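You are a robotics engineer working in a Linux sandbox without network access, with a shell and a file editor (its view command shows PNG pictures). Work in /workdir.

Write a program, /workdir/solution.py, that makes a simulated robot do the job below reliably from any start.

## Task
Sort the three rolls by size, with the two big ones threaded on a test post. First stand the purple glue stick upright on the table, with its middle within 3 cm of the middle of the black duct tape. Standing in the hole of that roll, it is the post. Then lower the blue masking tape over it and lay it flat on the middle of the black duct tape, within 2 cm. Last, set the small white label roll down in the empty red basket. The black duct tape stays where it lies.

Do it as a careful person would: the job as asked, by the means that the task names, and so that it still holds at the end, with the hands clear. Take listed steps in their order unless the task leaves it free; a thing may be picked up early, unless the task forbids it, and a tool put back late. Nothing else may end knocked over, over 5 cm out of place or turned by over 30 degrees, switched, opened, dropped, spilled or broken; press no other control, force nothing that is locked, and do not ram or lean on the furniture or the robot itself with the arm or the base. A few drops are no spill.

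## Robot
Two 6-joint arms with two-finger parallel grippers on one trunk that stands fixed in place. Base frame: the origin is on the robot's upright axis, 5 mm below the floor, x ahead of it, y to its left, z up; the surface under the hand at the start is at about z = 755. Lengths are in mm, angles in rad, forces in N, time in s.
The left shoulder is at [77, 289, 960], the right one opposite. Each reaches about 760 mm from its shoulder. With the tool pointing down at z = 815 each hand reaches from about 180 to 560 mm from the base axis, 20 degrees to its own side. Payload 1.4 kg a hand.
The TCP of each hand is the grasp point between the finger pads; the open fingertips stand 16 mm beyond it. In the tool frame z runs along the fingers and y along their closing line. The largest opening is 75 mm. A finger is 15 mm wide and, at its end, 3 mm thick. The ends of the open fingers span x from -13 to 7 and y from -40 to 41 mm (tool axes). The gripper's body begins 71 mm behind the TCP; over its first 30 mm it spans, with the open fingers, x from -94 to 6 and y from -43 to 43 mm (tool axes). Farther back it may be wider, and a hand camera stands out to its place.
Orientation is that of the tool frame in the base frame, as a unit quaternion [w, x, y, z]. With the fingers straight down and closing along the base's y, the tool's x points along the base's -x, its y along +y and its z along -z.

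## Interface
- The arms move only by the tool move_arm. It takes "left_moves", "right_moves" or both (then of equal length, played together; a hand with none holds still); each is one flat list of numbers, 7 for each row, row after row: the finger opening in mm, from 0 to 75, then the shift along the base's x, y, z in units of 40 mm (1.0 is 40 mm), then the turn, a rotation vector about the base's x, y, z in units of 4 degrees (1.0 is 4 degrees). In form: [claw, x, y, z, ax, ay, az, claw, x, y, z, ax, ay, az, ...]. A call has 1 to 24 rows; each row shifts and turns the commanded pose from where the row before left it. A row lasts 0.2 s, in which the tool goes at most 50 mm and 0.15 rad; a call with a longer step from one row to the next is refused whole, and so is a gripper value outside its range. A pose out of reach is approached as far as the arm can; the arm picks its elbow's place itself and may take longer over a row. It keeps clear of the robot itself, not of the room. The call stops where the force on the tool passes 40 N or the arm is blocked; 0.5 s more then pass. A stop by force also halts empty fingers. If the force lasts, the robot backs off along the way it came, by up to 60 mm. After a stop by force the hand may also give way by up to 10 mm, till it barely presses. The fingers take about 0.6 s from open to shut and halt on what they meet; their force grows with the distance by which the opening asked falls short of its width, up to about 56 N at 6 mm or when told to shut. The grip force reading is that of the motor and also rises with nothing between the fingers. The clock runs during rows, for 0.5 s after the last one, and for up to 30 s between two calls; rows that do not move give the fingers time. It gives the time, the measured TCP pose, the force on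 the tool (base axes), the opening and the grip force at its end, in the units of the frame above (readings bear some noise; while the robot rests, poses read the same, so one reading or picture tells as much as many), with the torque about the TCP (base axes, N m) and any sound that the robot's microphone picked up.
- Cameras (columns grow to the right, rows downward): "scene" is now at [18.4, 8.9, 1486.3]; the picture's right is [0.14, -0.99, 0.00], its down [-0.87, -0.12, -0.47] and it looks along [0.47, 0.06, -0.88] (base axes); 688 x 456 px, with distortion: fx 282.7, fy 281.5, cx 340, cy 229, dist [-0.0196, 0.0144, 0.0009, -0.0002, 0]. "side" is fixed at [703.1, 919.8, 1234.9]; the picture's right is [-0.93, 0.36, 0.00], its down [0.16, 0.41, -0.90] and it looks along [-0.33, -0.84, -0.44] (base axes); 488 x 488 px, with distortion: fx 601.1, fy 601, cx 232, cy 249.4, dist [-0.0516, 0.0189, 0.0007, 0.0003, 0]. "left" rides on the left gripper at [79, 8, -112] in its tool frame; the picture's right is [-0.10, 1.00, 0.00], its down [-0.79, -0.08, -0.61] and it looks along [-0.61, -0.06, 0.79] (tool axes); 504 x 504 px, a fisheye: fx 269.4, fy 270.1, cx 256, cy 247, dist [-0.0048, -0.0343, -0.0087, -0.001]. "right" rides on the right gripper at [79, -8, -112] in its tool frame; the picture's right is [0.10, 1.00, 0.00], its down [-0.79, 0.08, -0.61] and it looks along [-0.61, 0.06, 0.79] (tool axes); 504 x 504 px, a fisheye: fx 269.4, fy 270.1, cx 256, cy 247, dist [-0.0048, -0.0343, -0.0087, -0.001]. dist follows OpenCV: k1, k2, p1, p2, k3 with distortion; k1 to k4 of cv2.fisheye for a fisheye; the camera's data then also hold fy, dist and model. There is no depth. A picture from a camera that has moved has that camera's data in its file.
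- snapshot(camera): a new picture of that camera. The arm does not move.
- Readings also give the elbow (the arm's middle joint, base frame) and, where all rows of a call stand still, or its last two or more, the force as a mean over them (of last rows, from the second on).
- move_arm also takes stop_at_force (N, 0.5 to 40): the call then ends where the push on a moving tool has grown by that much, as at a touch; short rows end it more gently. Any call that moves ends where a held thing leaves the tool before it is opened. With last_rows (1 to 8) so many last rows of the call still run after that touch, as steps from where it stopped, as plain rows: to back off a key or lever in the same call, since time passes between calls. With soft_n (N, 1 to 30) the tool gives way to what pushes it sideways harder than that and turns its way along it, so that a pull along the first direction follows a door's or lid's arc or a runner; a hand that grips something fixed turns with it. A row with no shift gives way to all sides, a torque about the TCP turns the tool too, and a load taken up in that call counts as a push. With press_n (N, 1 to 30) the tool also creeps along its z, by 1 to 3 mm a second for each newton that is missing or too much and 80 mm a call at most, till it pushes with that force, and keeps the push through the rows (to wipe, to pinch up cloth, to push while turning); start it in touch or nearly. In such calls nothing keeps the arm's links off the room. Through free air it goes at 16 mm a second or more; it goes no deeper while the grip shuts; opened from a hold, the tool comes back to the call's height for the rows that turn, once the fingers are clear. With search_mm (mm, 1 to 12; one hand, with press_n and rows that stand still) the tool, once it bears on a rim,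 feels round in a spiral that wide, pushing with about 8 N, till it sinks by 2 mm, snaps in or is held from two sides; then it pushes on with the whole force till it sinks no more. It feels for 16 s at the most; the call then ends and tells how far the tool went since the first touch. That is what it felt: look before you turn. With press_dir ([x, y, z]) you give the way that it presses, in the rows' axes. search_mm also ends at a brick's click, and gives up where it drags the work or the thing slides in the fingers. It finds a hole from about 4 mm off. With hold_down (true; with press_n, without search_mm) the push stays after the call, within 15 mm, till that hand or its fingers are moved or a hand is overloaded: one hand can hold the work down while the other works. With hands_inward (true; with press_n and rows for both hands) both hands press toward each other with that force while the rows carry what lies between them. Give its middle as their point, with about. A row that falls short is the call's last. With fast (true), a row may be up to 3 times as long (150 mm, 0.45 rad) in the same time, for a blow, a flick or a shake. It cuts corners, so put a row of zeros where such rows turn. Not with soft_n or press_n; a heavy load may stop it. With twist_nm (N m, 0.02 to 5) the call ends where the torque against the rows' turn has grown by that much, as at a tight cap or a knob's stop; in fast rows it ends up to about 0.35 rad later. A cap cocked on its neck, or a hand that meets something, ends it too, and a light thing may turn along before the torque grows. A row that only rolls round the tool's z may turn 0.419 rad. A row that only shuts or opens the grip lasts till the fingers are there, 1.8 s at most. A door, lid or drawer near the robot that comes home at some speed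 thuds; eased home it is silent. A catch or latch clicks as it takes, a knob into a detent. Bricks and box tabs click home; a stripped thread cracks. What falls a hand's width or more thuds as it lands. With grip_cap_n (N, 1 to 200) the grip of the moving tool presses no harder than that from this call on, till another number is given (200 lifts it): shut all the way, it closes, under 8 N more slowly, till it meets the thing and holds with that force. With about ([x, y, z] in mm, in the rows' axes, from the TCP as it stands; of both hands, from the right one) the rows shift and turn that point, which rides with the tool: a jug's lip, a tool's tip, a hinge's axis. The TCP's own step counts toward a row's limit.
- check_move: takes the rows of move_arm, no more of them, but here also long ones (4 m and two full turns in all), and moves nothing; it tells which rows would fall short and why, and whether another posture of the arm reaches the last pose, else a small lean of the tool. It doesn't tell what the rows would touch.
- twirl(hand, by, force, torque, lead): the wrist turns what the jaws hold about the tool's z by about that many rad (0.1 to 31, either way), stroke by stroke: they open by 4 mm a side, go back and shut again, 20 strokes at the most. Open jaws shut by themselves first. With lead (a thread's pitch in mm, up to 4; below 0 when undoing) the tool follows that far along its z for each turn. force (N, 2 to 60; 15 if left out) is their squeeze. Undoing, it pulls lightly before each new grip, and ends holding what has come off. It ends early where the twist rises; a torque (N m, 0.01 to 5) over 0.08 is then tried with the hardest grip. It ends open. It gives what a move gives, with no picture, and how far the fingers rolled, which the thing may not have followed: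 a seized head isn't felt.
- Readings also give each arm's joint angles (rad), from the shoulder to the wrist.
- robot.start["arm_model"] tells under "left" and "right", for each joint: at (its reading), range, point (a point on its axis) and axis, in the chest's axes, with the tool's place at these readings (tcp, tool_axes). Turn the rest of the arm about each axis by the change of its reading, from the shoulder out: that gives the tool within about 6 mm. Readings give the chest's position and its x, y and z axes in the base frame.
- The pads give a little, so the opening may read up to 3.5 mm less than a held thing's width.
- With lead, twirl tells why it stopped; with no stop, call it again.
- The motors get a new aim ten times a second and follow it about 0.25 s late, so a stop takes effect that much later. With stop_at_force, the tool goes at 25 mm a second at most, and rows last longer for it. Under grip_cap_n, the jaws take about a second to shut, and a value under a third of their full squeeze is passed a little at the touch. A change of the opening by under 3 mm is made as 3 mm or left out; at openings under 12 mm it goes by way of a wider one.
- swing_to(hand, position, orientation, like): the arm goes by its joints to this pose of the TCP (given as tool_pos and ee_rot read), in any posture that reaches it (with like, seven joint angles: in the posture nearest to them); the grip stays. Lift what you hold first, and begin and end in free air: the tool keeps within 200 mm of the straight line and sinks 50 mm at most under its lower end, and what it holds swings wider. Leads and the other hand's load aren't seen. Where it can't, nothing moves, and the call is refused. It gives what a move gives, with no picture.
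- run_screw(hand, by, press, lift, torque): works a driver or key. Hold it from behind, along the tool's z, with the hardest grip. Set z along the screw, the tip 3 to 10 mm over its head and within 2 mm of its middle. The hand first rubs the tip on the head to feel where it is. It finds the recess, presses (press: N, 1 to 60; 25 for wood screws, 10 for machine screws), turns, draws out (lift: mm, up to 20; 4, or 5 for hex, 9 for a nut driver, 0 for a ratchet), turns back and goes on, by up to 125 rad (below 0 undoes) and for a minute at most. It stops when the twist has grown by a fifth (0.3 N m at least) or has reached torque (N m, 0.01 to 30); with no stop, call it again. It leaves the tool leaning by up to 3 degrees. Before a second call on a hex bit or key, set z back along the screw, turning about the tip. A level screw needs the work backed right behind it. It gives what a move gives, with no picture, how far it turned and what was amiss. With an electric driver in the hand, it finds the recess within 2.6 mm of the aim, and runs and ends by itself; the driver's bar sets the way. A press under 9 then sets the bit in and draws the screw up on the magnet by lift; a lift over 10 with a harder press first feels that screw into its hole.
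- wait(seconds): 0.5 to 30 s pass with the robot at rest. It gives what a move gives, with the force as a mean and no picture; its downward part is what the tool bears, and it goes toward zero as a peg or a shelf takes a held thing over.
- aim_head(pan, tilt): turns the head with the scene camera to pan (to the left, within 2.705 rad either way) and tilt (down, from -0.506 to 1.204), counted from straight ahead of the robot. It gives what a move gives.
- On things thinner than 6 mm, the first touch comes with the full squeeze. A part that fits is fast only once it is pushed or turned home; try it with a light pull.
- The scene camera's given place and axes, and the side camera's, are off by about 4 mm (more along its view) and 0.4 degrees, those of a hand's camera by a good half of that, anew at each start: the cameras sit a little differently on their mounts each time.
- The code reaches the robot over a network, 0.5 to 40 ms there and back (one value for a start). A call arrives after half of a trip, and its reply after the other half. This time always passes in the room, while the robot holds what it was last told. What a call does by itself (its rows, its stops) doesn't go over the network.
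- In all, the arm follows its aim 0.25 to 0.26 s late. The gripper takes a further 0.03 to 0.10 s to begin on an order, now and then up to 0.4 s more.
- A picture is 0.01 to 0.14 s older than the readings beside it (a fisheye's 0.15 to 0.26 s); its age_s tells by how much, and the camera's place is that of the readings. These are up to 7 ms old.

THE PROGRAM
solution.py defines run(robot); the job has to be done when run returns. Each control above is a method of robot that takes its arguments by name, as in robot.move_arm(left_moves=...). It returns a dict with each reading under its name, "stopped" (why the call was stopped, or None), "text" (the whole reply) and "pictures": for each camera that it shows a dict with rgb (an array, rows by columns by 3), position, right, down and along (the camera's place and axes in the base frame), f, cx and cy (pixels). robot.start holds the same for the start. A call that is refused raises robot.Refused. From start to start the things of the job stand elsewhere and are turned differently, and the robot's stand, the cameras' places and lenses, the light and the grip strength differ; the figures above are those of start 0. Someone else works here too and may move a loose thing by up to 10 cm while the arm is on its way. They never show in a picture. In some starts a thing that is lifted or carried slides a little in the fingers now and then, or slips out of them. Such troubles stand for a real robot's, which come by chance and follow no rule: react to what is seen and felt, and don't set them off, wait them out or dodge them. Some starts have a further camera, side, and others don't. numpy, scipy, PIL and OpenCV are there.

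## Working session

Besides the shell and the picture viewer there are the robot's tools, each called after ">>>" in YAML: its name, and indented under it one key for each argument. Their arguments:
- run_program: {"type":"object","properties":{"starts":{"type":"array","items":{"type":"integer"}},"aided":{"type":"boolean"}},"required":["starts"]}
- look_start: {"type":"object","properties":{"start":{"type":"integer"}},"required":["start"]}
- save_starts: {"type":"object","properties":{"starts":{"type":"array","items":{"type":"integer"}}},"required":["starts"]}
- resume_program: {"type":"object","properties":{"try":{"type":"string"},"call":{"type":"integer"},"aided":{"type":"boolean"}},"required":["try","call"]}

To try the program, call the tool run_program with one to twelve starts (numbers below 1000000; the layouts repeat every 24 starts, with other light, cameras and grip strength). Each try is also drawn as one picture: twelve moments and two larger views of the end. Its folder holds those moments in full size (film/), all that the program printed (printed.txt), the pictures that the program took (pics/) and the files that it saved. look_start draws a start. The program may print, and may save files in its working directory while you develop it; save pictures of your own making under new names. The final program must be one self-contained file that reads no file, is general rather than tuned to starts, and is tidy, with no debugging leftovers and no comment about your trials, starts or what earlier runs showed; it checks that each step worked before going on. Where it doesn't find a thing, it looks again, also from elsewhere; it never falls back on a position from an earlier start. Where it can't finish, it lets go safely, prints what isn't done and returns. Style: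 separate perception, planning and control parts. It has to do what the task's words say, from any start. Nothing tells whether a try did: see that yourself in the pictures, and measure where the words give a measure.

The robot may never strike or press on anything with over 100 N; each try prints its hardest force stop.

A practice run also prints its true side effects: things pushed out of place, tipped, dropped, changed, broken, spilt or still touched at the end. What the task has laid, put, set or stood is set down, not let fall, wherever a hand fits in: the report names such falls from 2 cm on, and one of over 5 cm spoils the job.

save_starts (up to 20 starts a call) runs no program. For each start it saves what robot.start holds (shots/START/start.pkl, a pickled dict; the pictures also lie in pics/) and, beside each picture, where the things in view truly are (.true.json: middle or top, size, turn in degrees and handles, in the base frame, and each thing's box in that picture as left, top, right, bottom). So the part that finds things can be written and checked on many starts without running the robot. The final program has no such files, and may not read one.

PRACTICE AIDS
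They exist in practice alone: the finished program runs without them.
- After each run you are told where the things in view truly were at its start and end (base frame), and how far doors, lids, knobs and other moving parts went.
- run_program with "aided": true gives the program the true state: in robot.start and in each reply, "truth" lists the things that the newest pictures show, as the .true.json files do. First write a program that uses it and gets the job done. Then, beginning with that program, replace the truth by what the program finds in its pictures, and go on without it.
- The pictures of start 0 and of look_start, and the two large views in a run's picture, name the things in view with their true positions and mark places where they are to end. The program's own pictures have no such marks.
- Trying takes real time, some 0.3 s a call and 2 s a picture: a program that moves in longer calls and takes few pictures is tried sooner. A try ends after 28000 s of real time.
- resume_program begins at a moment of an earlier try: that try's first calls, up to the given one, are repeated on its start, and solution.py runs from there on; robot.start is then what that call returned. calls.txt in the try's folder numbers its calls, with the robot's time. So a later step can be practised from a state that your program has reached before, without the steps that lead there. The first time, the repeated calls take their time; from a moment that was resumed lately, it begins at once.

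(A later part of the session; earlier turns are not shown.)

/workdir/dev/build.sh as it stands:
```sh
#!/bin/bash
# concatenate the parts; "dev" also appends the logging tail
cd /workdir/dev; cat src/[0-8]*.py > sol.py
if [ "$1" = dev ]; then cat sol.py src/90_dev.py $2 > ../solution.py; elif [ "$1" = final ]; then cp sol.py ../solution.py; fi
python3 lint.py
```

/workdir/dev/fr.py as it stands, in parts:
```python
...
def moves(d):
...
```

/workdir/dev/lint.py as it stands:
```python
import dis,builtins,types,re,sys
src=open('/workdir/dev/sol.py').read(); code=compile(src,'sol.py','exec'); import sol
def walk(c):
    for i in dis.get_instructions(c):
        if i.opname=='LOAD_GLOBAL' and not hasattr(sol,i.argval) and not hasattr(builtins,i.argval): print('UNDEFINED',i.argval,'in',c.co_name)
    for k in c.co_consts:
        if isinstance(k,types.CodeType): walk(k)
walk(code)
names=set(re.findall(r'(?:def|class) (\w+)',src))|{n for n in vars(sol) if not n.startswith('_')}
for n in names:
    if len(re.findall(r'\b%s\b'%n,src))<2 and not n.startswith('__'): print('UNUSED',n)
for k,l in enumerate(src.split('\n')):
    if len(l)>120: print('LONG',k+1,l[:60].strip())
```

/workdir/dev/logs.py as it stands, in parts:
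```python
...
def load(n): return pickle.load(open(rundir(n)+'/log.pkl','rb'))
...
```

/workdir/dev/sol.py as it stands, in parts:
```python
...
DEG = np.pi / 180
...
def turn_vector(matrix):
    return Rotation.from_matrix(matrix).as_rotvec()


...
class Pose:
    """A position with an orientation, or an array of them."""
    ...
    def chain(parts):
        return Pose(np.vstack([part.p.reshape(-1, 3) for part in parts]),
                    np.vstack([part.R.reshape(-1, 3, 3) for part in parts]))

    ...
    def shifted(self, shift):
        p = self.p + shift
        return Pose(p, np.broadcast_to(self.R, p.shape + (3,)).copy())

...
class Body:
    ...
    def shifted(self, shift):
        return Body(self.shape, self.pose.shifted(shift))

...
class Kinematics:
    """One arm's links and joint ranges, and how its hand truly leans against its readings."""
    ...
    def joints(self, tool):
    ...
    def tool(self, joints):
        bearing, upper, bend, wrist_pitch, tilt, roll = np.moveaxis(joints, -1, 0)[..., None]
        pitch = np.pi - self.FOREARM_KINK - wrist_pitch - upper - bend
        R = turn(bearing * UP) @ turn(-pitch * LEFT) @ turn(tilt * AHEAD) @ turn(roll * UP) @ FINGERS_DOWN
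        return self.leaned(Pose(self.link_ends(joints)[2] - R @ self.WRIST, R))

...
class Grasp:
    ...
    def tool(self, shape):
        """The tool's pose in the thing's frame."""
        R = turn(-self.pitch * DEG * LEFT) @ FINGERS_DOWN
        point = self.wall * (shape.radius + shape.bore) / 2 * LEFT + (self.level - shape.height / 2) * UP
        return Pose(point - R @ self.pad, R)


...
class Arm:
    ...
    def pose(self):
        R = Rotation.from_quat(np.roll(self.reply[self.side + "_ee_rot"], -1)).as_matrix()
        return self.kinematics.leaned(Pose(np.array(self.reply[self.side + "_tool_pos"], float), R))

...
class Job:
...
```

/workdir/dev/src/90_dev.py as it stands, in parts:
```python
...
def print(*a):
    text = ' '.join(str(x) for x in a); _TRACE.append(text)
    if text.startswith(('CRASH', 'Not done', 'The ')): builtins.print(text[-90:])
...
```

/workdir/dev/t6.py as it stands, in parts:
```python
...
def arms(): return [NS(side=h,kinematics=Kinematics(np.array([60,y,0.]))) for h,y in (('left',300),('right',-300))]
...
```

```bash
cd /workdir/dev && cat src/10_perception.py src/20_world.py
```

```text
# ======================================================================================
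# Perception: fit the outlines of the models to pictures
# ======================================================================================

class Lens:
    """Maps between directions in a camera's frame and pixels."""

    def __init__(self, data):
        self.focus = np.array([data["f"], data.get("fy", data["f"])], float)
        self.centre = np.array([data["cx"], data["cy"]], float)
        self.fisheye = data.get("model") == "fisheye"
        self.dist = np.asarray(data.get("dist", np.zeros(5)), float)
        self.widest = (58 if self.fisheye else 62) * DEG

    def project(self, points):
        across = np.maximum(np.hypot(points[..., 0], points[..., 1]), 1e-9)
        angle = np.minimum(np.arctan2(across, points[..., 2]), 75 * DEG)
        if self.fisheye:
            radius = angle * np.polyval(np.r_[self.dist[::-1], 1], angle ** 2)
            return points[..., :2] * (radius / across)[..., None] * self.focus + self.centre
        k1, k2, p1, p2, k3 = self.dist
        x, y = (points[..., k] * np.tan(angle) / across for k in (0, 1))
        r2 = x * x + y * y
        gain = np.polyval([k3, k2, k1, 1], r2)
        flat = np.stack([x * gain + 2 * p1 * x * y + p2 * (r2 + 2 * x * x),
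                         y * gain + 2 * p2 * x * y + p1 * (r2 + 2 * y * y)], -1)
        return flat * self.focus + self.centre


def colour_channels(rgb):
    """The channels BLUE to LIGHT, scaled so that a clear edge is a step of about 1."""
    r, g, b = cv2.split(cv2.GaussianBlur(rgb, (0, 0), 0.8) + 4)
    reddish, bluish = np.log(r / g), np.log(b / g)
    red = ramp(reddish, 0.3, 0.7) * (bluish < 0.2)
    blue = ramp(np.minimum(bluish, -1.5 * reddish), 0.08, 0.28)
    return [blue,
            ramp(np.minimum(bluish, 2 * reddish), 0.08, 0.28),
            cv2.morphologyEx(red, cv2.MORPH_CLOSE, np.ones((7, 7), np.uint8)),
            -np.log(np.maximum(1.5 * r + 0.5 * g - b, 0.5 * g)) / 0.5 - 4 * blue,
            np.log(b * b / r) / 0.4,
            np.log(r + g) / 0.4]


def sample(image, pixels):
    """Values of an image at a two-dimensional array of pixels."""
    return cv2.remap(image, pixels.astype(np.float32), None, cv2.INTER_LINEAR,
                     borderMode=cv2.BORDER_REPLICATE)


class Picture:
    """A picture, the pose of its camera and how far each pixel sees before the robot is in the way."""

    def __init__(self, data, close=False):
        self.close = close      # taken by a hand: good for heights, but less sure of which way is up
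        self.lens = Lens(data)
        axes = np.array([data["right"], data["down"], data["along"]], float).T
        self.eye = Pose(np.array(data["position"], float), Rotation.from_matrix(axes).as_matrix())
        self.rgb = cv2.GaussianBlur(np.asarray(data["rgb"], np.float32), (0, 0), 0.6)
        self.channels = colour_channels(self.rgb)
        rim = self.lens.project(np.array([np.sin(self.lens.widest), 0, np.cos(self.lens.widest)]))
        rows, columns = np.indices(self.rgb.shape[:2])
        off_centre = np.hypot(columns - self.lens.centre[0], rows - self.lens.centre[1])
        self.sight = np.where(off_centre < length(rim - self.lens.centre), np.inf, 0)

    def project(self, points):
        return self.lens.project(self.eye.to_local(points))

    def scale(self, point):
        """Pixels per mm at a point."""
        return self.lens.focus[0] / length(point - self.eye.p)

    def block(self, points):
        """Mark what lies behind the convex body around these points as not seen."""
        if unit(self.eye.to_local(points))[:, 2].max() < np.cos(self.lens.widest):
            return
        hull = cv2.convexHull(np.round(self.project(points)).astype(np.int32))
        mask = cv2.fillConvexPoly(np.zeros(self.sight.shape, np.uint8), hull, 1)
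        mask = cv2.polylines(mask, [hull], True, 1, 3) > 0
        self.sight[mask] = np.minimum(self.sight[mask], np.linalg.norm(points - self.eye.p, axis=1).max())

    def block_plate(self):
        ends = line(PLATE[0, 1:2], PLATE[1, 1:2], 40)[:, 0]
        for strip in zip(ends, ends[1:]):
            self.block(np.array(list(product(PLATE[:, 0], strip, PLATE[:, 2]))))

    def shows(self, points, pixels=None):
        """Whether the view reaches as far as the points, at their own pixels or at the given ones."""
        pixels = self.project(points) if pixels is None else pixels
        rows, columns = self.sight.shape
        u, v = np.round(pixels[..., 0]).astype(int), np.round(pixels[..., 1]).astype(int)
        sight = self.sight[v.clip(0, rows - 1), u.clip(0, columns - 1)]
        return ((u > 2) & (v > 2) & (u < columns - 3) & (v < rows - 3)
                & (sight > np.linalg.norm(points - self.eye.p, axis=-1)))

    def find_patches(self, channel, radius, height, count):
        """Points at a height around which a disc is higher in the channel than its surroundings."""
        cell = max(radius / 8, 3.0)
        grid = np.stack(np.meshgrid(np.arange(150, 900, cell), np.arange(-750, 750, cell), [height]), -1)[:, :, 0]
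        pixels = self.project(grid)
        shown = self.shows(grid, pixels).astype(np.float32)
        if shown.sum() < 20:
            return []
        values = sample(self.channels[channel], pixels)
        usual = 0 if channel in (BLUE, PURPLE, RED) else np.median(values[shown > 0])
        values = np.clip(values - usual, -0.3, 1.5) * shown
        half = int(1.4 * radius / cell)
        away = np.hypot(*np.mgrid[-half:half + 1, -half:half + 1]) * cell / radius
        disc, surroundings = away < 1, (away > 1.1) & (away < 1.4)
        contrast = cv2.filter2D(values, -1, disc / disc.sum() - surroundings / surroundings.sum(),
                                borderType=cv2.BORDER_CONSTANT)
        points, least = [], max(0.06, 0.3 * contrast.max())
        while len(points) < count and contrast.max() > least:
            points.append(grid.reshape(-1, 3)[contrast.argmax()])
            contrast[np.linalg.norm(grid - points[-1], axis=-1) < 1.5 * radius] = 0
        return points

    def find_edges(self, points, normals, channels, reach):
        """Along each normal, the offset of the nearest clear fall of its channel, and how clear it is."""
        steps = int(2 * reach) + 1
        offsets = np.arange(-steps - 4, steps + 5) / 2
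        probes = self.project(points)[:, None] + offsets[None, :, None] * normals[:, None]
        profile = np.empty(probes.shape[:2], np.float32)
        for channel in np.unique(channels):
            profile[channels == channel] = sample(self.channels[channel], probes[channels == channel])
        fall = profile[:, :-8] - profile[:, 8:]
        backlit = self.close & (channels == PALE)       # from low down, a bright wall may be behind it
        fall = np.clip(np.maximum(fall, -0.7 * fall * backlit[:, None]), 0, 1)
        sideways = normals[:, None, ::-1] * [1, -1]
        colour = sum(sample(self.rgb, probes + k * sideways) for k in (-1, 0, 1))
        sharp = np.linalg.norm(colour[:, 2:-6] - colour[:, 6:-2], axis=-1)
        offsets = offsets[4:-4]
        nearness = 1 / (1 + (offsets / reach) ** 2)
        peak = np.zeros_like(sharp, bool)
        peak[:, 1:-1] = (sharp[:, 1:-1] >= sharp[:, :-2]) & (sharp[:, 1:-1] > sharp[:, 2:])
        merit = peak * fall * np.sqrt(sharp) * nearness * self.shows(points[:, None], probes[:, 4:-4])
        each, best = np.arange(len(points)), merit.argmax(1).clip(1, len(offsets) - 2)
        before, at, after = (sharp[each, best + k] for k in (-1, 0, 1))
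        between = np.clip((after - before) / np.maximum(2 * (2 * at - before - after), 1e-6), -0.5, 0.5)
        return offsets[best] + between / 2, fall[each, best] * (merit[each, best] > 0)


@dataclass(frozen=True, eq=False)
class Fit:
    """How well a body explains a picture."""
    body: Body
    matched: float        # length in pixels of its outline that lies on edges
    shown: float          # length in pixels of its outline that is not hidden
    whole: float
    spread: np.ndarray    # covariance of its shift and its turn

    @property
    def quality(self):
        return self.matched / max(self.shown, 1)

    @property
    def share(self):
        return self.shown / max(self.whole, 1)

    @property
    def merit(self):
        return self.matched - 0.5 * (self.shown - self.matched)


def unhidden(points, eye, bodies):
    """Which points show from eye past the bodies."""
    clear = np.ones(len(points), bool)
    rays = unit(eye - points)
    for body in bodies:
        size = body.shape.size
        nearest = np.einsum("ij,ij->i", body.pose.p - points, rays)
        close = np.linalg.norm(points + nearest[:, None] * rays - body.pose.p, axis=1) < size
        if close.any():
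            reach = np.clip(nearest[close, None] + np.linspace(-size, size, 25), 3, length(eye - points[0]))
            probes = points[close, None] + reach[..., None] * rays[close, None]
            clear[close] &= body.distance(probes).min(1) > 0.5
    return clear


def fit_outline(picture, guess, shift_doubt, turn_doubt, reach, others=(), axes=np.eye(3)):
    """Move a guessed body until its outline lies on the picture's edges.

    The doubts say how far off the guess may be, along and about each of the axes. Edges are first sought
    within reach (mm), then ever more narrowly. The other bodies may hide parts of it.
    """
    prior = block_diag(*(axes / np.square(doubt) @ axes.T for doubt in (shift_doubt, turn_doubt)))
    shape, pose = guess.shape, guess.pose
    scale = picture.scale(pose.p)
    for width in [*np.geomspace(np.clip(reach * scale, 3, 30), 2, 6), 2, 2]:
        outline = shape.outline(pose.to_local(picture.eye.p), 3 / scale)
        points = pose.to_base(outline.points)
        pixels = picture.project(points)
        slopes = np.stack([picture.project(points + d) - pixels for d in np.eye(3) / 10], -1) * 10
        steps = np.einsum("nij,nj->ni", slopes, outline.steps @ pose.R.T)
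        normals = unit(steps[:, ::-1] * [1, -1])
        normals *= np.sign(np.einsum("ni,nij,nj->n", normals, slopes, outline.outward @ pose.R.T))[:, None]
        spans = np.linalg.norm(steps, axis=1)
        shown = spans * (picture.shows(points, pixels) & unhidden(points, picture.eye.p, others))
        misses, clarity = picture.find_edges(points, normals, outline.channels, width)
        pulls = np.einsum("ni,nij->nj", normals, slopes)
        pulls = np.hstack([pulls, np.cross(points - pose.p, pulls)])
        moved = np.r_[pose.p - guess.pose.p, turn_vector(pose.R @ guess.pose.R.T)]
        step = np.zeros(6)
        for tolerance in (width, width / 2, width / 3, width / 3):
            weights = shown / 3 * ramp(clarity, 0.1, 0.6) / (1 + ((misses - pulls @ step) / tolerance) ** 2) ** 2
            firmness = pulls.T @ (weights[:, None] * pulls) + prior * (width / 2) ** 2
            step = np.linalg.solve(firmness, pulls.T @ (weights * misses) - prior @ moved * (width / 2) ** 2)
        pose = Pose(pose.p + step[:3], turn(step[3:]) @ pose.R)
    matched = shown * ((clarity > 0.2) & (np.abs(misses - pulls @ step) < 1.2))
    return Fit(Body(shape, pose), *([matched, shown, spans] @ outline.worth), np.linalg.inv(firmness))


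def at_rest(body):
    """The body with the slight tilt of its fit taken out, and a roll's axis pointing up."""
    position, R = body.pose.p, body.pose.R
    if body.shape is BASKET:
        return Body(BASKET, Pose(position, turn_onto(R[:, 2], UP) @ R))
    axis = -R[:, 2] if body.shape.reversible and R[2, 2] < 0 else R[:, 2]
    if angle_between(axis, UP) < 13 * DEG:
        axis = UP
    return Body(body.shape, Pose.along(position, axis))


def is_upright(body):
    return at_rest(body).pose.tilt < 1e-3


def refit(picture, guess, others, reach=15.0):
    """Fit a thing that rests somewhere near the guess."""
    if guess.pose.tilt > 1e-3:
        doubts = (20, 20, 10 if picture.close else 5), 15 * DEG
    elif picture.close:
        doubts = (20, 20, 10), (3 * DEG, 3 * DEG, 5 * DEG)
    else:
        doubts = (40, 40, 2), (0.5 * DEG, 0.5 * DEG, 20 * DEG)
    return fit_outline(picture, guess, *doubts, reach, others)


def best_refits(picture, guesses, others, reach):
    """Fit from each guess, then go on from the two that did best."""
    fits = sorted((refit(picture, guess, others, reach) for guess in guesses), key=lambda fit: -fit.merit)
    return [refit(picture, at_rest(fit.body), others, reach) for fit in fits[:2] for reach in (6, 15)]


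def search_near(picture, expected, others):
    """Batches of fits, begun ever farther from where a thing is expected."""
    yield [refit(picture, expected, others, reach) for reach in (6, 18)]
    across = turn_onto(UP, unit(picture.eye.p - expected.pose.p) if picture.close else UP)
    for distance in 16, 32, 48:
        nudges = distance * heading(around(distance // 3)) @ across.T
        yield best_refits(picture, [expected.shifted(nudge) for nudge in nudges], others, 12)


def search(picture, shape, table, others):
    """Batches of fits of a shape anywhere in the picture, the likelier postures first."""
    channel, radius, offset = shape.patch
    patches = picture.find_patches(channel, radius, table + shape.height / 2, 3)
    for tilt, foot in shape.postures:
        guesses = []
        orientations = shape.orientations(tilt)
        nudges = [0 * UP, *(0.7 * radius * heading(around(5)))] if len(orientations) == 1 else [0 * UP]
        for patch, nudge, R in product(patches, nudges, orientations):
            ray, axis = patch + nudge - picture.eye.p, R[:, 2]
            drop = table + foot + shape.depth(axis) + offset * axis[2] - picture.eye.p[2]
            if drop < -20 and ray[2] < -0.4 * length(ray):
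                guesses.append(Body(shape, Pose(picture.eye.p + ray * drop / ray[2] - offset * axis, R)))
        yield best_refits(picture, guesses, others, max(12, radius / 2.5))


def is_sure(fit):
    return fit.quality > (0.72 if fit.body.shape is STICK else 0.8) and fit.share > 0.3


def is_borne(body, table, others):
    """Whether a body could rest so: square on the table, or against another one."""
    if abs(body.foot - table) < 40 and (is_upright(body) or abs(body.pose.axis[2]) < 0.25):
        return True
    if body.shape in (BASKET, DUCT):
        return False
    points = body.pose.to_base(body.shape.surface())
    return any(other.distance(points).min() < 12 for other in others)


def is_near(body, expected, distance):
    return (expected is not None and is_upright(body) == is_upright(expected)
            and length((body.pose.p - expected.pose.p) * (1, 1, 0.6)) < distance)


def credit(fit, expected):
    """Above zero for a fit that is to be believed. Surprises take better evidence, most so for colourless rolls."""
    upright, colourless = is_upright(fit.body), fit.body.shape in (DUCT, LABEL)
    if is_near(fit.body, expected, 38):
        needed = 0.45 + 3 * max(0.2 - fit.share, 0)
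    else:
        needed = (0.65 if colourless else 0.5) + max(0.5 - fit.share, 0) * (2 if colourless else 1)
    return fit.quality - needed - (0 if upright else 0.1)


def is_conclusive(picture, fit, expected):
    """Whether a fit makes it needless to search on."""
    if fit.body.shape in (STICK, LABEL) and is_near(fit.body, expected, 7 if picture.close else 20):
        return is_upright(fit.body) and fit.quality > 0.6 or is_sure(fit)
    return is_sure(fit) and (fit.share > 0.8 or is_near(fit.body, expected, 38))


def locate(picture, shape, expected, table, others, anywhere):
    """The best fit of a thing near where it is expected or, if so told, anywhere; None if none is credible."""
    fits = []
    for batch in chain(search_near(picture, expected, others) if expected else [],
                       search(picture, shape, table, others) if anywhere else []):
        fits += [fit for fit in batch if credit(fit, expected) > 0 and is_borne(fit.body, table, others)]
        fits.sort(key=lambda fit: -credit(fit, expected) - 0.25 * fit.share)
        if fits and is_conclusive(picture, fits[0], expected):
            break
    return fits[0] if fits else None


def share_in_view(picture, body, others):
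    points = body.pose.to_base(body.shape.outline(body.pose.to_local(picture.eye.p), 8).points)
    return np.mean(picture.shows(points) & unhidden(points, picture.eye.p, others))


def covers(upper, lower):
    """Whether a ring lies so close over another that the edges of the lower one can't be trusted."""
    return upper.shape is MASKING and upper.pose.offset_from(lower.pose)[0] < 35 and abs(upper.foot - lower.top) < 25


def fit_held(picture, load, tool, others):
    """Fit a held thing, which may have slid or swung between the fingers; None if it doesn't show."""
    held = load.carried(tool)
    if share_in_view(picture, held, others) < 0.6:
        return None
    fits = []
    for swing, slide in product((0, 20, -20, 45, -45), (0, 14, 28)):
        pose = held.pose.turned(turn(swing * DEG * tool.R[:, 1]), tool.p).shifted(-slide * UP)
        doubts = (6, 1, 6), np.array([1, 6, 1]) * DEG
        fits.append(fit_outline(picture, Body(load.shape, pose), *doubts, 8, others, tool.R))
        if is_sure(fits[-1]):
            break
    unchanged = fit_outline(picture, held, 0.3, 0.3 * DEG, 1, others)

    def evidence(fit):
        surprise = 0.08 * (fit is not unchanged) + 0.2 * angle_between(fit.body.pose.axis, held.pose.axis)
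        return (fit.matched - 0.3 * fit.shown) / max(fit.whole, unchanged.whole) - surprise

    best = max([unchanged, *fits], key=evidence)
    return best if best.quality > 0.45 and best.share > 0.4 else None


def measure_lean(fits):
    """The twist that would stand the upright things in the fits straight, and its doubt."""
    total, weight = np.zeros(3), 1e-6
    for fit in fits:
        if is_upright(fit.body) and is_sure(fit) and fit.body.shape is not BASKET:
            floor = (2.5 if fit.body.shape is STICK else 0.4) * DEG
            trust = 1 / (2 * (fit.spread[3, 3] + fit.spread[4, 4]) + floor ** 2)
            total, weight = total + trust * np.cross(fit.body.pose.axis, UP), weight + trust
    return total / weight, weight ** -0.5


class World:
    """Where the table and the things are, as the camera that looked last sees them."""

    def __init__(self):
        self.table = ROUGH_TABLE
        self.tables = {}        # its height as each hand has measured it; the arms read heights differently
        self.things = {}
        self.homes = {}         # where each thing was first seen
        self.camera = None

    def knows(self, *shapes):
        return all(shape in self.things for shape in shapes)

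    def without(self, shape):
        return [body for body in self.things.values() if body.shape is not shape]

    def suit(self, camera):
        """Raise or lower everything to where a hand's camera last saw the table."""
        rise = self.tables.get(camera, ROUGH_TABLE) - self.table
        self.things = {shape: body.shifted(rise * UP) for shape, body in self.things.items()}
        self.table += rise

    def expected(self, shape, picture):
        """Where to look for a thing first. The head can't tell heights, so for it things stand on their ground."""
        body = self.things.get(shape)
        if body and is_upright(body) and not picture.close:
            for rise in (self.table + foot - body.foot for tilt, foot in shape.postures if tilt == 0):
                if abs(rise) < 24:
                    return body.shifted(rise * UP)
        return body

    def find(self, picture, wanted, sought, held):
        """Fits of the things that the picture shows, and the shapes that are gone from their places.

        Wanted things are looked for near their places, sought ones anywhere, others if they are in plain view.
        """
        fits, gone = {}, set()
        for shape in sorted(THINGS, key=lambda shape: shape is DUCT):
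            if shape is BASKET and picture.close or any(body.shape is shape for body in held):
                continue
            expected = self.expected(shape, picture)
            others = [fit.body for fit in fits.values()] + list(held)
            others += [body for body in self.without(shape) if body.shape not in fits]
            if shape is DUCT and expected and any(covers(other, expected) for other in others):
                continue
            in_view = expected is not None and share_in_view(picture, expected, others) > 0.55
            if shape in wanted or in_view and picture.scale(expected.pose.p) > 0.7:
                fit = locate(picture, shape, expected, self.table, others, shape in sought)
                if fit:
                    fits[shape] = fit
                elif in_view:
                    gone.add(shape)
        return fits, gone

    def table_rise(self, fits):
        """By how much the fits of things that stand on the table put it higher than it was thought to be."""
        rises, weights = [0.0], [0.01]
        for fit in fits:
            rise = at_rest(fit.body).foot - self.table
            if abs(rise) < 40 and self.things.get(fit.body.shape, fit.body).foot < self.table + 24:
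                rises.append(rise)
                weights.append(1 / (fit.spread[2, 2] + 0.5) ** 2)
        return np.average(rises, weights=weights)

    def update(self, camera, fits, handled=None):
        """Take in new fits. Cameras disagree a little, so unseen things follow their nearest seen neighbour."""
        seen = {shape: at_rest(fit.body) for shape, fit in fits.items()}
        rise = 0.0 if camera == HEAD else self.table_rise(fits.values())
        anchors = [self.things[shape] for shape in seen
                   if shape is not BASKET and is_near(seen[shape], self.things.get(shape), 38)
                   and (camera != self.camera or shape is not handled)]
        for shape, body in self.things.items():
            shift = rise * UP
            anchors.sort(key=lambda anchor: length(anchor.pose.p - body.pose.p) - anchor.shape.radius)
            if anchors and body.distance(anchors[0].pose.p) < 140:
                shift = shift + (seen[anchors[0].shape].pose.p - anchors[0].pose.p) * (1, 1, 0)
            self.things[shape] = body.shifted(shift)
        self.things.update(seen)
        self.homes = {shape: body.pose.p for shape, body in seen.items()} | self.homes
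        self.table = self.tables[camera] = self.table + rise
        self.camera = camera
```

```bash
cd /workdir/dev && cat src/30_planning.py src/90_dev.py; cat t15.py
```

```text
# ======================================================================================
# Planning: grasps, places and the ways between them
# ======================================================================================

class Setback(Exception):
    """A step did not go as planned; the job looks again and goes on from what it finds."""


@dataclass(frozen=True)
class Grasp:
    """A way to hold a thing, with the fingers closing square to its axis."""
    pitch: float            # degrees by which the fingers slant against its axis
    level: float            # height of the pads over its foot
    opening: float          # of the fingers as they go down around it
    wall: int = 0           # +1 or -1 to hold a ring by the wall on one side, 0 to span the whole thing
    cost: float = 0.0
    pad: tuple = (-3.0, 0.0, 4.0)

    def tool(self, shape):
        """The tool's pose in the thing's frame."""
        R = turn(-self.pitch * DEG * LEFT) @ FINGERS_DOWN
        point = self.wall * (shape.radius + shape.bore) / 2 * LEFT + (self.level - shape.height / 2) * UP
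        return Pose(point - R @ self.pad, R)


@dataclass(frozen=True)
class Handling:
    """How the fingers deal with a thing."""
    width: float            # of what lies between them
    release: float          # opening to let it go
    squeeze: float          # N
    precision: float        # how well they must be lined up before they go down around it
    grasps: tuple


FINGERTIP = (0.0, 0.0, 10.0)
HANDLING = {
    STICK: Handling(24, 48, 25, 3.0, (
        *(Grasp(pitch, 70, 60, cost=abs(pitch - 15) / 60) for pitch in (0, 10, 20, 30, 40)),
        *(Grasp(pitch, level, opening, cost=1 + abs(level - 68) / 40 + (46 - opening) / 20, pad=FINGERTIP)
          for pitch, level in (*product((-65, -50, -38, -20, 20, 38, 50, 65), (68, 85)),
                               *product((-110, -90, 90, 110), (14, 48, 85))) for opening in (46, 35)))),
    MASKING: Handling(19, 31, 56, 3.5, tuple(
        Grasp(pitch, 18.5, opening, wall, cost=abs(pitch - 15) / 40 + (46 - opening) / 20)
        for pitch in (-15, 0, 10, 20, 30, 40) for opening in (46, 33) for wall in (1, -1))),
    LABEL: Handling(68, 75, 35, 1.6, (
        *(Grasp(pitch, level, 75, cost=abs(pitch - 15) / 100 + ((level - 20) / 28) ** 2)
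          for pitch in (0, 10, 20, 28, 36, 44) for level in (26, 34, 44)),
        *(Grasp(pitch, 30, 75, cost=1) for pitch in (-75, -60, -45, -35, 55, 65, 75, 90)))),
}
SPINS = Pose(np.zeros((24, 3)), turn(around(24)[:, None] * UP))
VIEW_RISE = 75.0        # the hand first looks at a thing from this far above its grasp


@dataclass(frozen=True, eq=False)
class Goal:
    """Where a thing may be put."""
    spots: np.ndarray       # places for its lowest point
    costs: np.ndarray
    rise: float             # it comes straight down on them from this high
    play: float             # how far it may miss them
    exact: bool = True      # it has to stand, with its place in the camera's view; else it may even lie


def room(world, ignored, points, plenty=40.0):
    """For each obstacle but the table, its least distance from each row of points, counted up to plenty."""
    posts = [Body(ARM_FOOT, Pose(np.array([60, y, 930.0]))) for y in (300, -300)]
    bodies = world.without(ignored) + posts
    gaps = np.full((len(bodies) + 1, *points.shape[:2]), plenty, np.float32)
    for gap, body in zip(gaps, bodies):
        near = points[..., 2] < body.top + plenty
        for k in 0, 1:
            near &= np.abs(points[..., k] - body.pose.p[k]) < body.shape.size + plenty
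        gap[near] = body.distance(points[near])
    near = points[..., 0] < PLATE[1, 0] + plenty
    gaps[-1][near] = box_distance(*np.maximum(PLATE[0] - points[near], points[near] - PLATE[1]).T)
    return gaps.min(-1)


def arm_room(kinematics, world, ignored, ways, points):
    """For each obstacle but the table, how near the forearm or points of the tool come to it on each way."""
    rows, radius = (len(ways), -1, 3), kinematics.FOREARM_RADIUS
    return np.minimum(room(world, ignored, ways.to_base(points).reshape(rows)),
                      room(world, ignored, kinematics.forearm(ways).reshape(rows), plenty=2 * radius) - radius)


def crowding(gaps):
    """The cost of coming this near to things."""
    return (3 * np.maximum(1 - gaps / 32, 0) ** 2).sum(0)


def stance_costs(kinematics, world, shape, tools, opening, rise):
    """The cost of each tool pose and of the way straight up from it; infinite where it can't be taken."""
    ways = tools[:, None].shifted(line(0 * UP, rise * UP, 22))
    slack = kinematics.slack(ways).min(1)
    strain = np.maximum(1 - slack / (16 * DEG), 0)
    costs = np.where(slack > 1.5 * DEG, 1.5 * strain ** 2 + 3 * strain ** 8, np.inf)
    costs += 0.2 * (kinematics.joints(tools)[:, 4:] ** 2) @ (2, 0.3)
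    hand = Hand(opening).surface()
    heights = tools.to_base(hand)[..., 2] - world.table
    costs[heights.min(1) < -3] = np.inf
    fine = np.flatnonzero(np.isfinite(costs))
    if len(fine):
        gaps = np.vstack([arm_room(kinematics, world, shape, ways[fine], hand[hand[:, 2] <= 0]),
                          heights[fine][:, hand[:, 2] < -30].min(1)])
        costs[fine] += np.where(gaps.min(0) > 2, crowding(gaps), np.inf)
    return costs


def cheapest(tools, costs, previous):
    """The tool pose that costs least, with its cost; it keeps to a previous choice unless another is much better."""
    if previous is not None:
        distance, angle = tools.offset_from(previous)
        change = distance / 4 + angle / (5 * DEG)
        costs = costs + np.minimum(3 * (change - change.min()), 2)
    return tools[costs.argmin()], costs.min()


def plan_pick(kinematics, world, shape, grasp, previous=None):
    pose = world.things[shape].pose
    ends = [pose] + [Pose.along(pose.p, -pose.axis)] * bool(shape.reversible and pose.tilt > 60 * DEG)
    tools = Pose.chain([end @ SPINS @ grasp.tool(shape) for end in ends])
    costs = stance_costs(kinematics, world, shape, tools, grasp.opening, VIEW_RISE)
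    slant = np.abs(tools.R[:, 2, 1])
    costs[(slant > 0.6) | (tools.axis[:, 2] > -0.5)] = np.inf
    return cheapest(tools, costs + 5 * slant, previous)


def clear_height(world, tool):
    """How far over a grasp the fingertips are clear of the things between and beside them."""
    tops = [body.top for body in world.without(BASKET) if body.distance(tool.p) < 45]
    return min(max(tops) + 27 - tool.p[2], VIEW_RISE)


def plan_place(kinematics, world, load, goal, previous=None):
    """The best tool pose at which to let a load go, with its cost."""
    shape, hanging = load.shape, FINGERS_DOWN @ load.pose.axis

    def stances(axis, twist, middle):
        R = SPINS.R @ twist @ FINGERS_DOWN
        tools = Pose.chain([Pose(spot + shape.depth(axis) * UP - R @ middle, R) for spot in goal.spots])
        costs = stance_costs(kinematics, world, shape, tools, HANDLING[shape].release, goal.rise)
        return tools, costs + np.repeat(goal.costs, len(SPINS))

    tools, costs = stances(UP, turn_onto(hanging, UP), load.pose.p)
    if goal.exact and hanging[0] < -np.sin(43 * DEG):
        costs += np.inf     # the gripper would hide the place from its camera
    if not goal.exact and abs(hanging[2]) < 0.7:
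        # It may be laid down, best where a hand can then take it at a slant to stand it up.
        axis = unit(hanging * (1, 1, 0))
        lying, lying_costs = stances(axis, turn_onto(hanging, axis), load.pose.p)
        retaking_costs = stances(axis, turn(25 * DEG * np.cross(UP, axis)), FINGERTIP)[1]
        tools, costs = Pose.chain([tools, lying]), np.r_[costs, 4 + lying_costs + np.minimum(retaking_costs, 5)]
    return cheapest(tools, costs, previous)


def plan_transfer(arms, world, shape, goal):
    """The arm and the grasp that suit both where a thing is and its goal; None if there are none."""
    picks = [(grasp.cost + plan_pick(arm.kinematics, world, shape, grasp)[1], arm, grasp)
             for arm, grasp in product(arms, HANDLING[shape].grasps)]
    best, least = None, np.inf
    for cost, arm, grasp in sorted(picks, key=lambda pick: pick[0]):
        if cost < least:
            cost += plan_place(arm.kinematics, world, Body(shape, grasp.tool(shape).inverse()), goal)[1]
            if cost < least:
                best, least = (arm, grasp), cost
    return best


def plan_lift(world, load, tool, rise):
    """The way up with a thing just taken; it is first drawn out from under anything that overhangs it."""
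    points = load.pose.to_base(load.shape.surface())
    draws = [0 * UP, *(reach * out for reach in (25, 50, 80) for out in heading(around(8)))]
    ways = [tool.shifted(np.vstack([np.linspace(0 * UP, draw + 8 * UP, 6),
                                    np.linspace(draw + 8 * UP, draw + 120 * UP, 12)])) for draw in draws]
    gaps = room(world, load.shape, np.stack([way.to_base(points).reshape(-1, 3) for way in ways]))
    costs = np.maximum(10 - gaps, 0).sum(0) + np.linalg.norm(draws, axis=1) / 12
    way = ways[costs.argmin()]
    return way[way.p[:, 2] < tool.p[2] + rise + 5]


def plan_way(kinematics, world, start, end, opening, load):
    """The way between two poses: straight up, round by the joints clear of everything, and straight down."""
    points = Hand(opening).surface()
    if load:
        points = np.vstack([points, load.pose.to_base(load.shape.surface())])
    least_slack = min(kinematics.slack(start), kinematics.slack(end), DEG) - 1e-3
    best, least = None, np.inf
    for up, down, arch in sorted(product((0, 30, 60, 95, 135), (0, 30, 70), (0, 40, 90, 150)), key=sum):
        detour = (up + down + 1.2 * arch) / 600
        if detour > least:
            continue
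        first, last = start.shifted(up * UP), end.shifted(down * UP)
        if min(kinematics.slack(first), kinematics.slack(last)) < least_slack:
            continue
        share = np.linspace(0, 1, len(first.line_to(last, 12)) + arch // 6)[:, None]
        joints = (1 - share) * kinematics.joints(first) + share * kinematics.joints(last)
        joints[:, 1:2] -= np.sin(np.pi * share) * arch / 420
        sweep = kinematics.tool(joints)
        gaps = np.vstack([arm_room(kinematics, world, None, sweep[None], points),
                          [sweep.to_base(points)[..., 2].min() - world.table]])
        way = Pose.chain([start.line_to(first, 12), sweep, last.line_to(end, 12)])
        scrape = -arm_room(kinematics, world, None, way[None], points).min()
        cost = detour + crowding(gaps)[0] + max(scrape, 0)
        if cost < least:
            best, least = way, cost
    return best


def plan_view(kinematics, world, point):
    """A pose from which a hand's camera looks down on a point, or toward it if it is too far."""
    swing = kinematics.swing(point)
    reach = np.clip(length((point - kinematics.foot)[:2]), 240, 480)
    pitch = np.interp(reach, (240, 480), (0, 25)) * DEG
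    return Pose(kinematics.foot + swing @ (reach, 0, world.table + 170), swing @ turn(-pitch * LEFT) @ FINGERS_DOWN)


def post_goal(world):
    """For the stick: on the table in the middle of the duct tape."""
    middle = world.things[DUCT].pose.p
    return Goal(np.array([middle - DUCT.height / 2 * UP]), np.zeros(1), rise=DUCT.height + 28, play=3.5)


def stack_goal(world):
    """For the masking tape: on the duct tape, or a little aside to leave the inner finger room at the post."""
    duct, post = world.things[DUCT].pose.p, world.things[STICK].pose.p
    aside = (post - duct) * (0.4, 0.4, 0) + np.vstack([0 * UP, 5 * heading(around(8))])
    costs = (np.linalg.norm(aside, axis=1) / 14) ** 2
    return Goal(duct + DUCT.height / 2 * UP + aside, costs, rise=STICK.height - DUCT.height + 28, play=3.5)


def basket_goal(world):
    """For the label roll: on the basket's floor, away from its walls."""
    reach = BASKET.core + BASKET.foot - LABEL.radius - 16
    spots = np.array([(x * reach[0], y * reach[1], BASKET.floor - BASKET.height / 2)
                      for x in (-1, -0.85, -0.45, 0, 0.45, 0.85, 1) for y in (-1, -0.8, 0, 0.8, 1)])
    costs = crowding(-BASKET.beyond_floor(spots)[None] - LABEL.radius)
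    return Goal(world.things[BASKET].pose.to_base(spots), costs, rise=BASKET.height + 32, play=7, exact=False)


def free_goal(world, shape):
    """For a thing that is in the way or has to be taken anew: a free place among those where the things stood."""
    ground = [(1 - share) * a + share * b for a, b in combinations(world.homes.values(), 2) for share in (0.33, 0.67)]
    spots = np.array([*ground, *world.homes.values()]) * (1, 1, 0) + world.table * UP
    column = line(15 * UP, 105 * UP, 30)
    gaps = room(world, shape, spots[:, None] + column, plenty=150) - shape.size
    return Goal(spots, np.where(gaps.min(0) > 3, crowding(gaps / 2), np.inf), rise=60, play=8, exact=False)




# ---------------- development logging (not part of the final program) ----------------
import pickle, time, traceback, sys
np.set_printoptions(precision=1, suppress=True, linewidth=220)
_LOG = []; _LAST = {}; _TRACE = []; _MOVES = []
import builtins
def print(*a):
    text = ' '.join(str(x) for x in a); _TRACE.append(text)
    if text.startswith(('CRASH', 'Not done', 'The ')): builtins.print(text[-90:])
_NAMES = {'glue stick': STICK, 'masking tape': MASKING, 'duct tape': DUCT, 'spare label roll': LABEL, 'spare basket': BASKET}
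def _b(b): return (b.shape.name, b.pose.p, b.pose.R)
def _v(v): return '[' + ' '.join('%.1f' % x for x in v) + ']'
class _Robot:
    def __init__(s, r): s.r = r; s.start = r.start; s.Refused = r.Refused; s.n = 0
    def __getattr__(s, name):
        def call(**k):
            out = getattr(s.r, name)(**k); s.n += 1; _LAST['n'] = s.n
            if name == 'snapshot': _LAST['pic'] = out['pictures'][k['camera']]; _LAST['truth'] = out.get('truth'); _LAST['cam'] = k['camera']
            if name == 'move_arm': _MOVES.append((s.n, k, {a: b for a, b in out.items() if a not in ('pictures', 'text', 'truth')}))
            for key in out:
                if 'reach' in key or 'sound' in key: print('      !!', s.n, key, str(out[key])[:200])
            return out
        return call
_find = World.find
def _wfind(self, picture, wanted, sought, held):
    t = time.process_time(); before = [_b(b) for b in self.things.values()]
    fits, gone = _find(self, picture, wanted, sought, held)
    _LOG.append(dict(n=_LAST['n'], cam=_LAST['cam'], pic=_LAST['pic'], truth=_LAST['truth'], eye=(picture.eye.p, picture.eye.R), sight=cv2.imencode('.png', picture.sight.clip(0, 60000).astype(np.uint16))[1], table=self.table, before=before,
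                     wanted=[s.name for s in wanted], sought=[s.name for s in sought], held=[_b(b) for b in held], fits=[(*_b(f.body), f.quality, f.share) for f in fits.values()], heldin=_LAST.pop('heldin', None)))
    T = {_NAMES[t['name']]: t for t in _LAST['truth'] or [] if t['name'] in _NAMES and 'centre' in t}
    print('  look %d call %d %s table %.1f %.1fs' % (len(_LOG) - 1, _LAST['n'], _LAST['cam'], self.table, time.process_time() - t), 'GONE ' + str([s.name for s in gone]) if gone else '', 'UNSEEN ' + str([s.name for s in wanted if s not in fits]) if any(s not in fits for s in wanted) else '')
    for s, b, f in [(s, f.body, f) for s, f in fits.items()] + [(b.shape, b, _LAST.get('hf')) for b in held]:
        print('      %-6s' % s.name[:6], _v(b.pose.p), 'ax', _v(b.pose.axis[:2] / DEG), 'q%.2f s%.2f' % (f.quality, f.share) if f else 'NOFIT', '' if s in fits else 'held', ('true', T[s]['centre'], T[s]['tilt']) if s in T else '')
    return fits, gone
World.find = _wfind
_fh = fit_held
def fit_held(picture, load, tool, others):
    _LAST['heldin'] = (_b(load), tool.p, tool.R)
    f = _LAST['hf'] = _fh(picture, load, tool, others)
    if f: b = f.body.carried(tool.inverse()); print('   in hand', _v(b.pose.p), _v(b.pose.axis / DEG), 'change %.1f mm %.1f deg' % (length(b.pose.p - load.pose.p), angle_between(b.pose.axis, load.pose.axis) / DEG))
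    return f
_follow = Arm.follow
def _wfollow(self, way, pace):
    try: _follow(self, way, pace)
    finally: print('    %s %-10s call %d to' % (self.side[0], sys._getframe(2).f_code.co_name, _LAST['n']), _v(way[-1].p), 'by', _v(way[-1].p - way[0].p), 'err', _v(self.pose.p - way[-1].p), _v(turn_vector(self.pose.R @ way[-1].R.T) / DEG), 'F', self.reply[self.side + '_force'], 'w', self.width, 'lean', _v(self.kinematics.lean[:2] / DEG))
Arm.follow = _wfollow
def _tell(cls, name, text):
    old = getattr(cls, name)
    def new(self, *a, **k):
        print(name.upper(), text(self, *a)); return old(self, *a, **k)
    setattr(cls, name, new)
_tell(Job, 'pick', lambda s, arm, g, shape: '%s %s p%d l%d o%d' % (arm.side, shape.name.split()[0], g.pitch, g.level, g.opening))
_tell(Job, 'seek', lambda s, shape: shape.name)
_tell(Job, 'place', lambda s, arm, step: (arm.side, step.words, arm.width, arm.reply[arm.side + '_grasp_force']))
_tell(Arm, 'release', lambda s: s.side); _tell(Arm, 'grip', lambda s, b: s.side)
def run(robot):
    try:
        _MOVES.append((0, {}, {a: b for a, b in robot.start.items() if a not in ('pictures', 'text', 'truth')}))
        job = Job(_Robot(robot))
        for a in job.arms: print('mount', a.side, _v(a.mount.p - a.stated_mount.p))
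        globals().get('_before', lambda j: None)(job)
        job.run()
    except Exception: print('CRASH', traceback.format_exc())
    finally:
        print('calls', _LAST.get('n'), 'looks', len(_LOG), 'cpu %.0f' % time.process_time()); pickle.dump(_LOG, open('log.pkl', 'wb')); pickle.dump(_MOVES, open('moves.pkl', 'wb')); open('trace.txt', 'w').write('\n'.join(_TRACE) + '\n')
from logs import *
from multiprocessing import Pool
import json
cv2.setNumThreads(1)
class Fake:
    def __init__(s,S): s.start=S
    def snapshot(s,camera): return s.start
def truth(s):
    T={}
    for f in glob.glob('/workdir/shots/%d/pics/*.true.json'%s):
        j=json.load(open(f)); j=j if isinstance(j,list) else j.get('things',j)
        T.update({t['name']:t for t in j if 'centre' in t})
    return T
def setup(s):
    S=pickle.load(open('/workdir/shots/%d/start.pkl'%s,'rb')); job=Job(Fake(S)); return job,job.head.take_picture(job.arms,755.),truth(s)
def one(s):
    job,p,T=setup(s); B=true_bodies(T); fits,_=job.world.find(p,THINGS,THINGS,[]); out=[]; st=[]
    for sh,b in B.items():
        v=share_in_view(p,b,[o for o in B.values() if o is not b]); f=fits.get(sh)
        if f and (length((f.body.pose.p-b.pose.p)[:2])>28 or not is_upright(f.body)): out.append('%d:%s WRONG v%.2f q%.2f s%.2f d%.0f t%.0f'%(s,sh.name[:4],v,f.quality,f.share,length((f.body.pose.p-b.pose.p)[:2]),f.body.pose.tilt/DEG))
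        elif not f and v>.55: out.append('%d:%s MISS v%.2f'%(s,sh.name[:4],v))
        elif f and v>.7: st.append((sh.name,f.quality))
    f=fits.get(BASKET)
    if not f: out.append('%d:bask MISS'%s)
    elif 'spare basket' in T and length((f.body.pose.p-T['spare basket']['centre'])[:2])>28: out.append('%d:bask WRONG q%.2f s%.2f'%(s,f.quality,f.share))
    else: st.append(('basket',f.quality))
    for a in job.arms:
        if a.mount is a.stated_mount: out.append('%d:%s NOCAL'%(s,a.side))
        st.append(('mount',length(a.mount.p-a.stated_mount.p)))
    return out,st
if __name__=='__main__':
    R=Pool(4).map(one,[int(a) for a in sys.argv[1:]] or sorted(int(d.split('/')[-1]) for d in glob.glob('/workdir/shots/*')))
    print(' ; '.join(o for r in R for o in r[0]))
    for n in sorted({x[0] for r in R for x in r[1]}):
        q=[x[1] for r in R for x in r[1] if x[0]==n]; print(n,len(q),' '.join('%.2f'%v for v in np.percentile(q,[0,2,10,50,100])))
```

```bash
cd /workdir/dev && ls ../shots | tr '\n' ' ' | head -c 600; echo; cat > t16.py <<'E'
from t15 import *
import pickle
M=pickle.load(open('../runs/026_start29/moves.pkl','rb'))
S=M[0][2]
for side in 'left','right':
    print(side,S[side+'_tool_pos'],S[side+'_ee_rot'],S[side+'_joint angles'],S[side+'_elbow'])
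    k=Kinematics(np.add(S['arm_model'][side]['point'][0],S['chest position']))
    R = Rotation.from_quat(np.roll(S[side + "_ee_rot"], -1)).as_matrix()
    P=Pose(np.array(S[side+'_tool_pos']),R)
    print(np.round(k.joints(P),2).tolist(), np.round(R,2).tolist())
    print(S['arm_model'][side]['range'])
E
python3 t16.py; cat t14.py
```

```text
0 1 10 100 101 102 103 104 105 106 107 108 109 11 110 111 112 113 114 115 12 120 121 122 123 124 125 126 127 128 129 13 130 131 132 133 134 135 136 137 138 139 14 144 145 146 147 148 149 15 150 151 152 153 154 155 156 157 158 159 16 160 161 162 163 168 169 17 170 171 172 173 174 175 176 177 178 179 18 180 181 182 183 184 185 186 187 19 192 193 194 195 196 197 198 199 2 200 201 202 203 204 205 206 207 208 209 210 211 2400 2401 2402 2403 2404 2405 2406 2407 2408 2409 2410 2411 2412 2413 2414 2415 2416 2417 2418 2419 29 3 35 36 37 38 39 4 40 41 42 43 48 49 5 50 51 52 53 54 55 56 57 58 59 6 60 61 
left [248.8, 311.3, 879.3] [0.345, 0.138, 0.927, 0.05] [0.009, -0.895, 0.0, 2.85, 0.475, 1.574, -0.288] [-125.8, 302.1, 1124.9]
[-0.01, -0.89, 2.61, 0.47, 0.0, -0.29] [[-0.72, 0.22, 0.65], [0.29, 0.96, -0.0], [-0.63, 0.19, -0.76]]
[[-2.58309, 3.01942], [-1.53589, 2.05949], [0.0, 0.0], [0.03491, 3.05433], [-1.53589, 1.53589], [0.03491, 3.10669], [-2.05949, 2.05949]]
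right [248.7, -314.0, 880.0] [0.343, -0.135, 0.928, -0.058] [0.009, -0.892, 0.0, 2.848, 0.476, 1.59, -0.288] [-126.1, -301.9, 1125.8]
[0.01, -0.89, 2.61, 0.48, -0.02, 0.29] [[-0.73, -0.21, 0.65], [-0.29, 0.96, -0.02], [-0.62, -0.2, -0.76]]
[[-2.58309, 3.01942], [-1.53589, 2.05949], [0.0, 0.0], [0.03491, 3.05433], [-1.53589, 1.53589], [0.03491, 3.10669], [-2.05949, 2.05949]]
import pickle,glob,json,numpy as np,sys
rows={}
for d in glob.glob('/workdir/shots/*'):
    s=int(d.split('/')[-1]); S=pickle.load(open(d+'/start.pkl','rb')); T={}
    for f in glob.glob(d+'/pics/*.true.json'):
        j=json.load(open(f)); j=j if isinstance(j,list) else j.get('things',j)
        for t in j:
            if 'centre' in t: T[t['name']]=t
    g=lambda n: tuple(int(round(v/1)) for v in T[n]['centre'][:2]) if n in T else None
    rows.setdefault(s%24,[]).append((s,np.round(S['left_tool_pos']).astype(int).tolist(),np.round(S['right_tool_pos']).astype(int).tolist(),round(S['left_joint angles'][3],2),round(S['right_joint angles'][3],2),S['head pan, tilt'],g('duct tape'),g('spare basket'),g('glue stick'),g('masking tape'),g('spare label roll')))
print(sum(map(len,rows.values())))
for k in sorted(rows):
    R=sorted(rows[k]); m=np.median([r[6] for r in R if r[6]],0)
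    for r in R:
        if not r[6] or np.abs(r[6]-m).max()>8 or max(r[3:5])>2: print(k,*r,'shift',r[6] and r[6]-m)
```

>>> look_start:
  start: 29

```text
t: 0.0
left_tool_pos: [248.8, 311.3, 879.3]
left_ee_rot: [0.345, 0.138, 0.927, 0.05]
left_force: [0.1, -0.5, -0.3]
left_ft_torque: [-0.01, -0.01, -0.01]
left_grip_width: 75.0
left_grasp_force: 0.1
left_joint angles: [0.009, -0.895, 0.0, 2.85, 0.475, 1.574, -0.288]
left_elbow: [-125.8, 302.1, 1124.9]
right_tool_pos: [248.7, -314.0, 880.0]
right_ee_rot: [0.343, -0.135, 0.928, -0.058]
right_force: [0.3, 0.9, 0.7]
right_ft_torque: [0.01, 0.08, 0.02]
right_grip_width: 75.0
right_grasp_force: 0.1
right_joint angles: [0.009, -0.892, 0.0, 2.848, 0.476, 1.59, -0.288]
right_elbow: [-126.1, -301.9, 1125.8]
chest position: [-0.0, 0.0, 960.0]
chest axes: [[1.0, 0.0, 0.0], [0.0, 1.0, 0.0], [0.0, 0.0, 1.0]]
head pan, tilt: [0.771, 1.201]
pictures: runs/027_start29/pics/000_scene.png, runs/027_start29/pics/000_right.png, runs/027_start29/pics/000_left.png, runs/027_start29/pics/000_side.png
```

```bash
cd /workdir/dev && python3 -c "
import cv2,numpy as np
a=[cv2.imread('../runs/027_start29/pics/000_%s.png'%n) for n in ('scene','side')]
a=[cv2.resize(x,None,fx=600/x.shape[0],fy=600/x.shape[0]) for x in a]
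cv2.imwrite('a.png',np.hstack(a))"
```

```text
(no output)
```

View /workdir/dev/a.png

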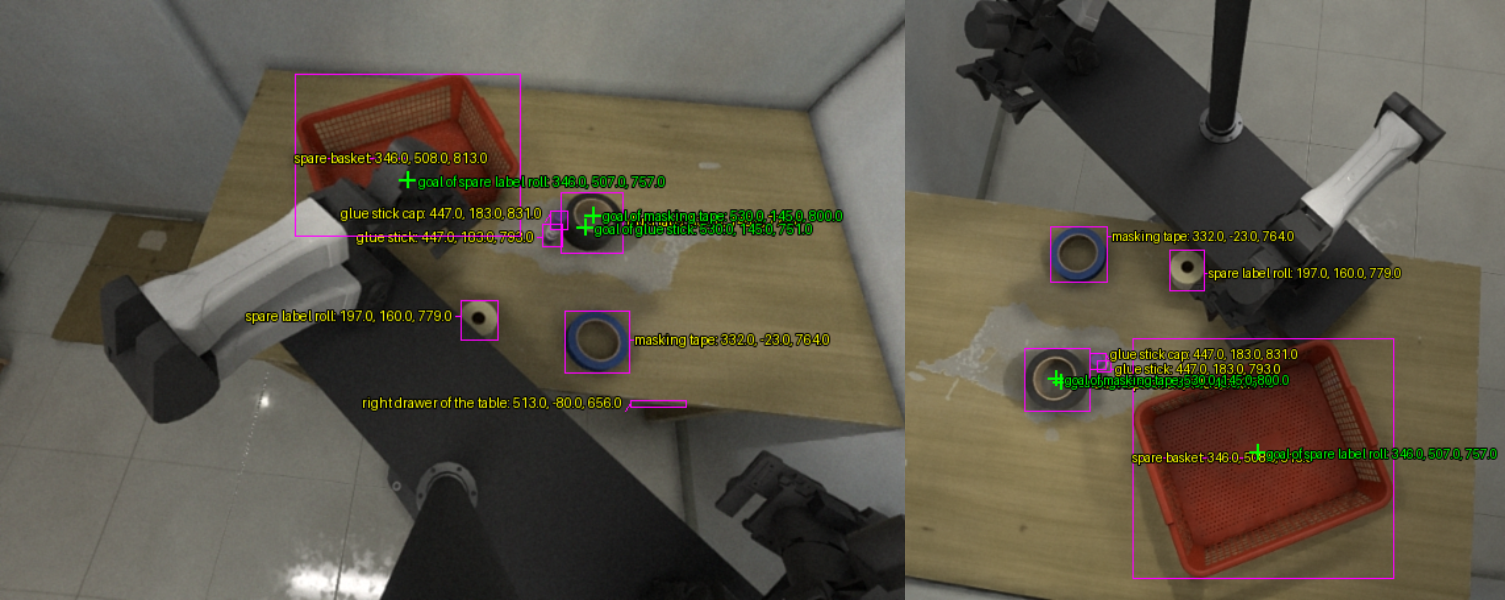

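```bash
cd /workdir/dev && ./build.sh && cp sol.py ../solution.py && cat >> ../solution.py <<'E'


def run(robot):
    np.set_printoptions(precision=2, suppress=True)
    job = Job(robot); arm = job.arms[1]; k = arm.kinematics; j0 = k.joints(arm.pose)
    print('rest', k.joints(arm.rest))
    def chk(tag, poses):
        way = Pose.chain([arm.pose, poses])
        steps = np.hstack([np.diff(way.p, axis=0), turn_vector(way.R[1:] @ np.swapaxes(way.R[:-1], 1, 2))])
        rows = [[75, *(s[:3] / 40), *(s[3:] / (4 * DEG))] for s in steps]
        r = robot.check_move(right_moves=np.ravel(rows).tolist())
        print(tag, k.joints(way[-1])[1:4], (way[-1].p - arm.pose.p).round(), r['text'][:90].replace('\n', ' '))
    for d in (0, 0, 8), (20, 0, 20), (40, 0, 20), (60, 0, 130):
        chk(d, arm.pose.shifted(np.array(d, float)))
    for d in (-.05, 0, 0), (0, -.1, 0), (0, -.3, 0), (0, -.3, .3), (0, 0, .1), (0, 0, -.1), (0, .05, 0), (.1, -.4, .1), (.3, -.6, .3), (.3, -.6, .6), (-.2, -.2, 0), (0, -.1, .1), (0, -.2, .4), (0, -.4, .6), (0, -.6, 1.0), (0, .1, -.4):
        chk(d, k.tool(j0 + np.linspace(0, 1, 7)[1:, None] * np.r_[0, d, 0, 0]))
E
```

```text
(no output)
```

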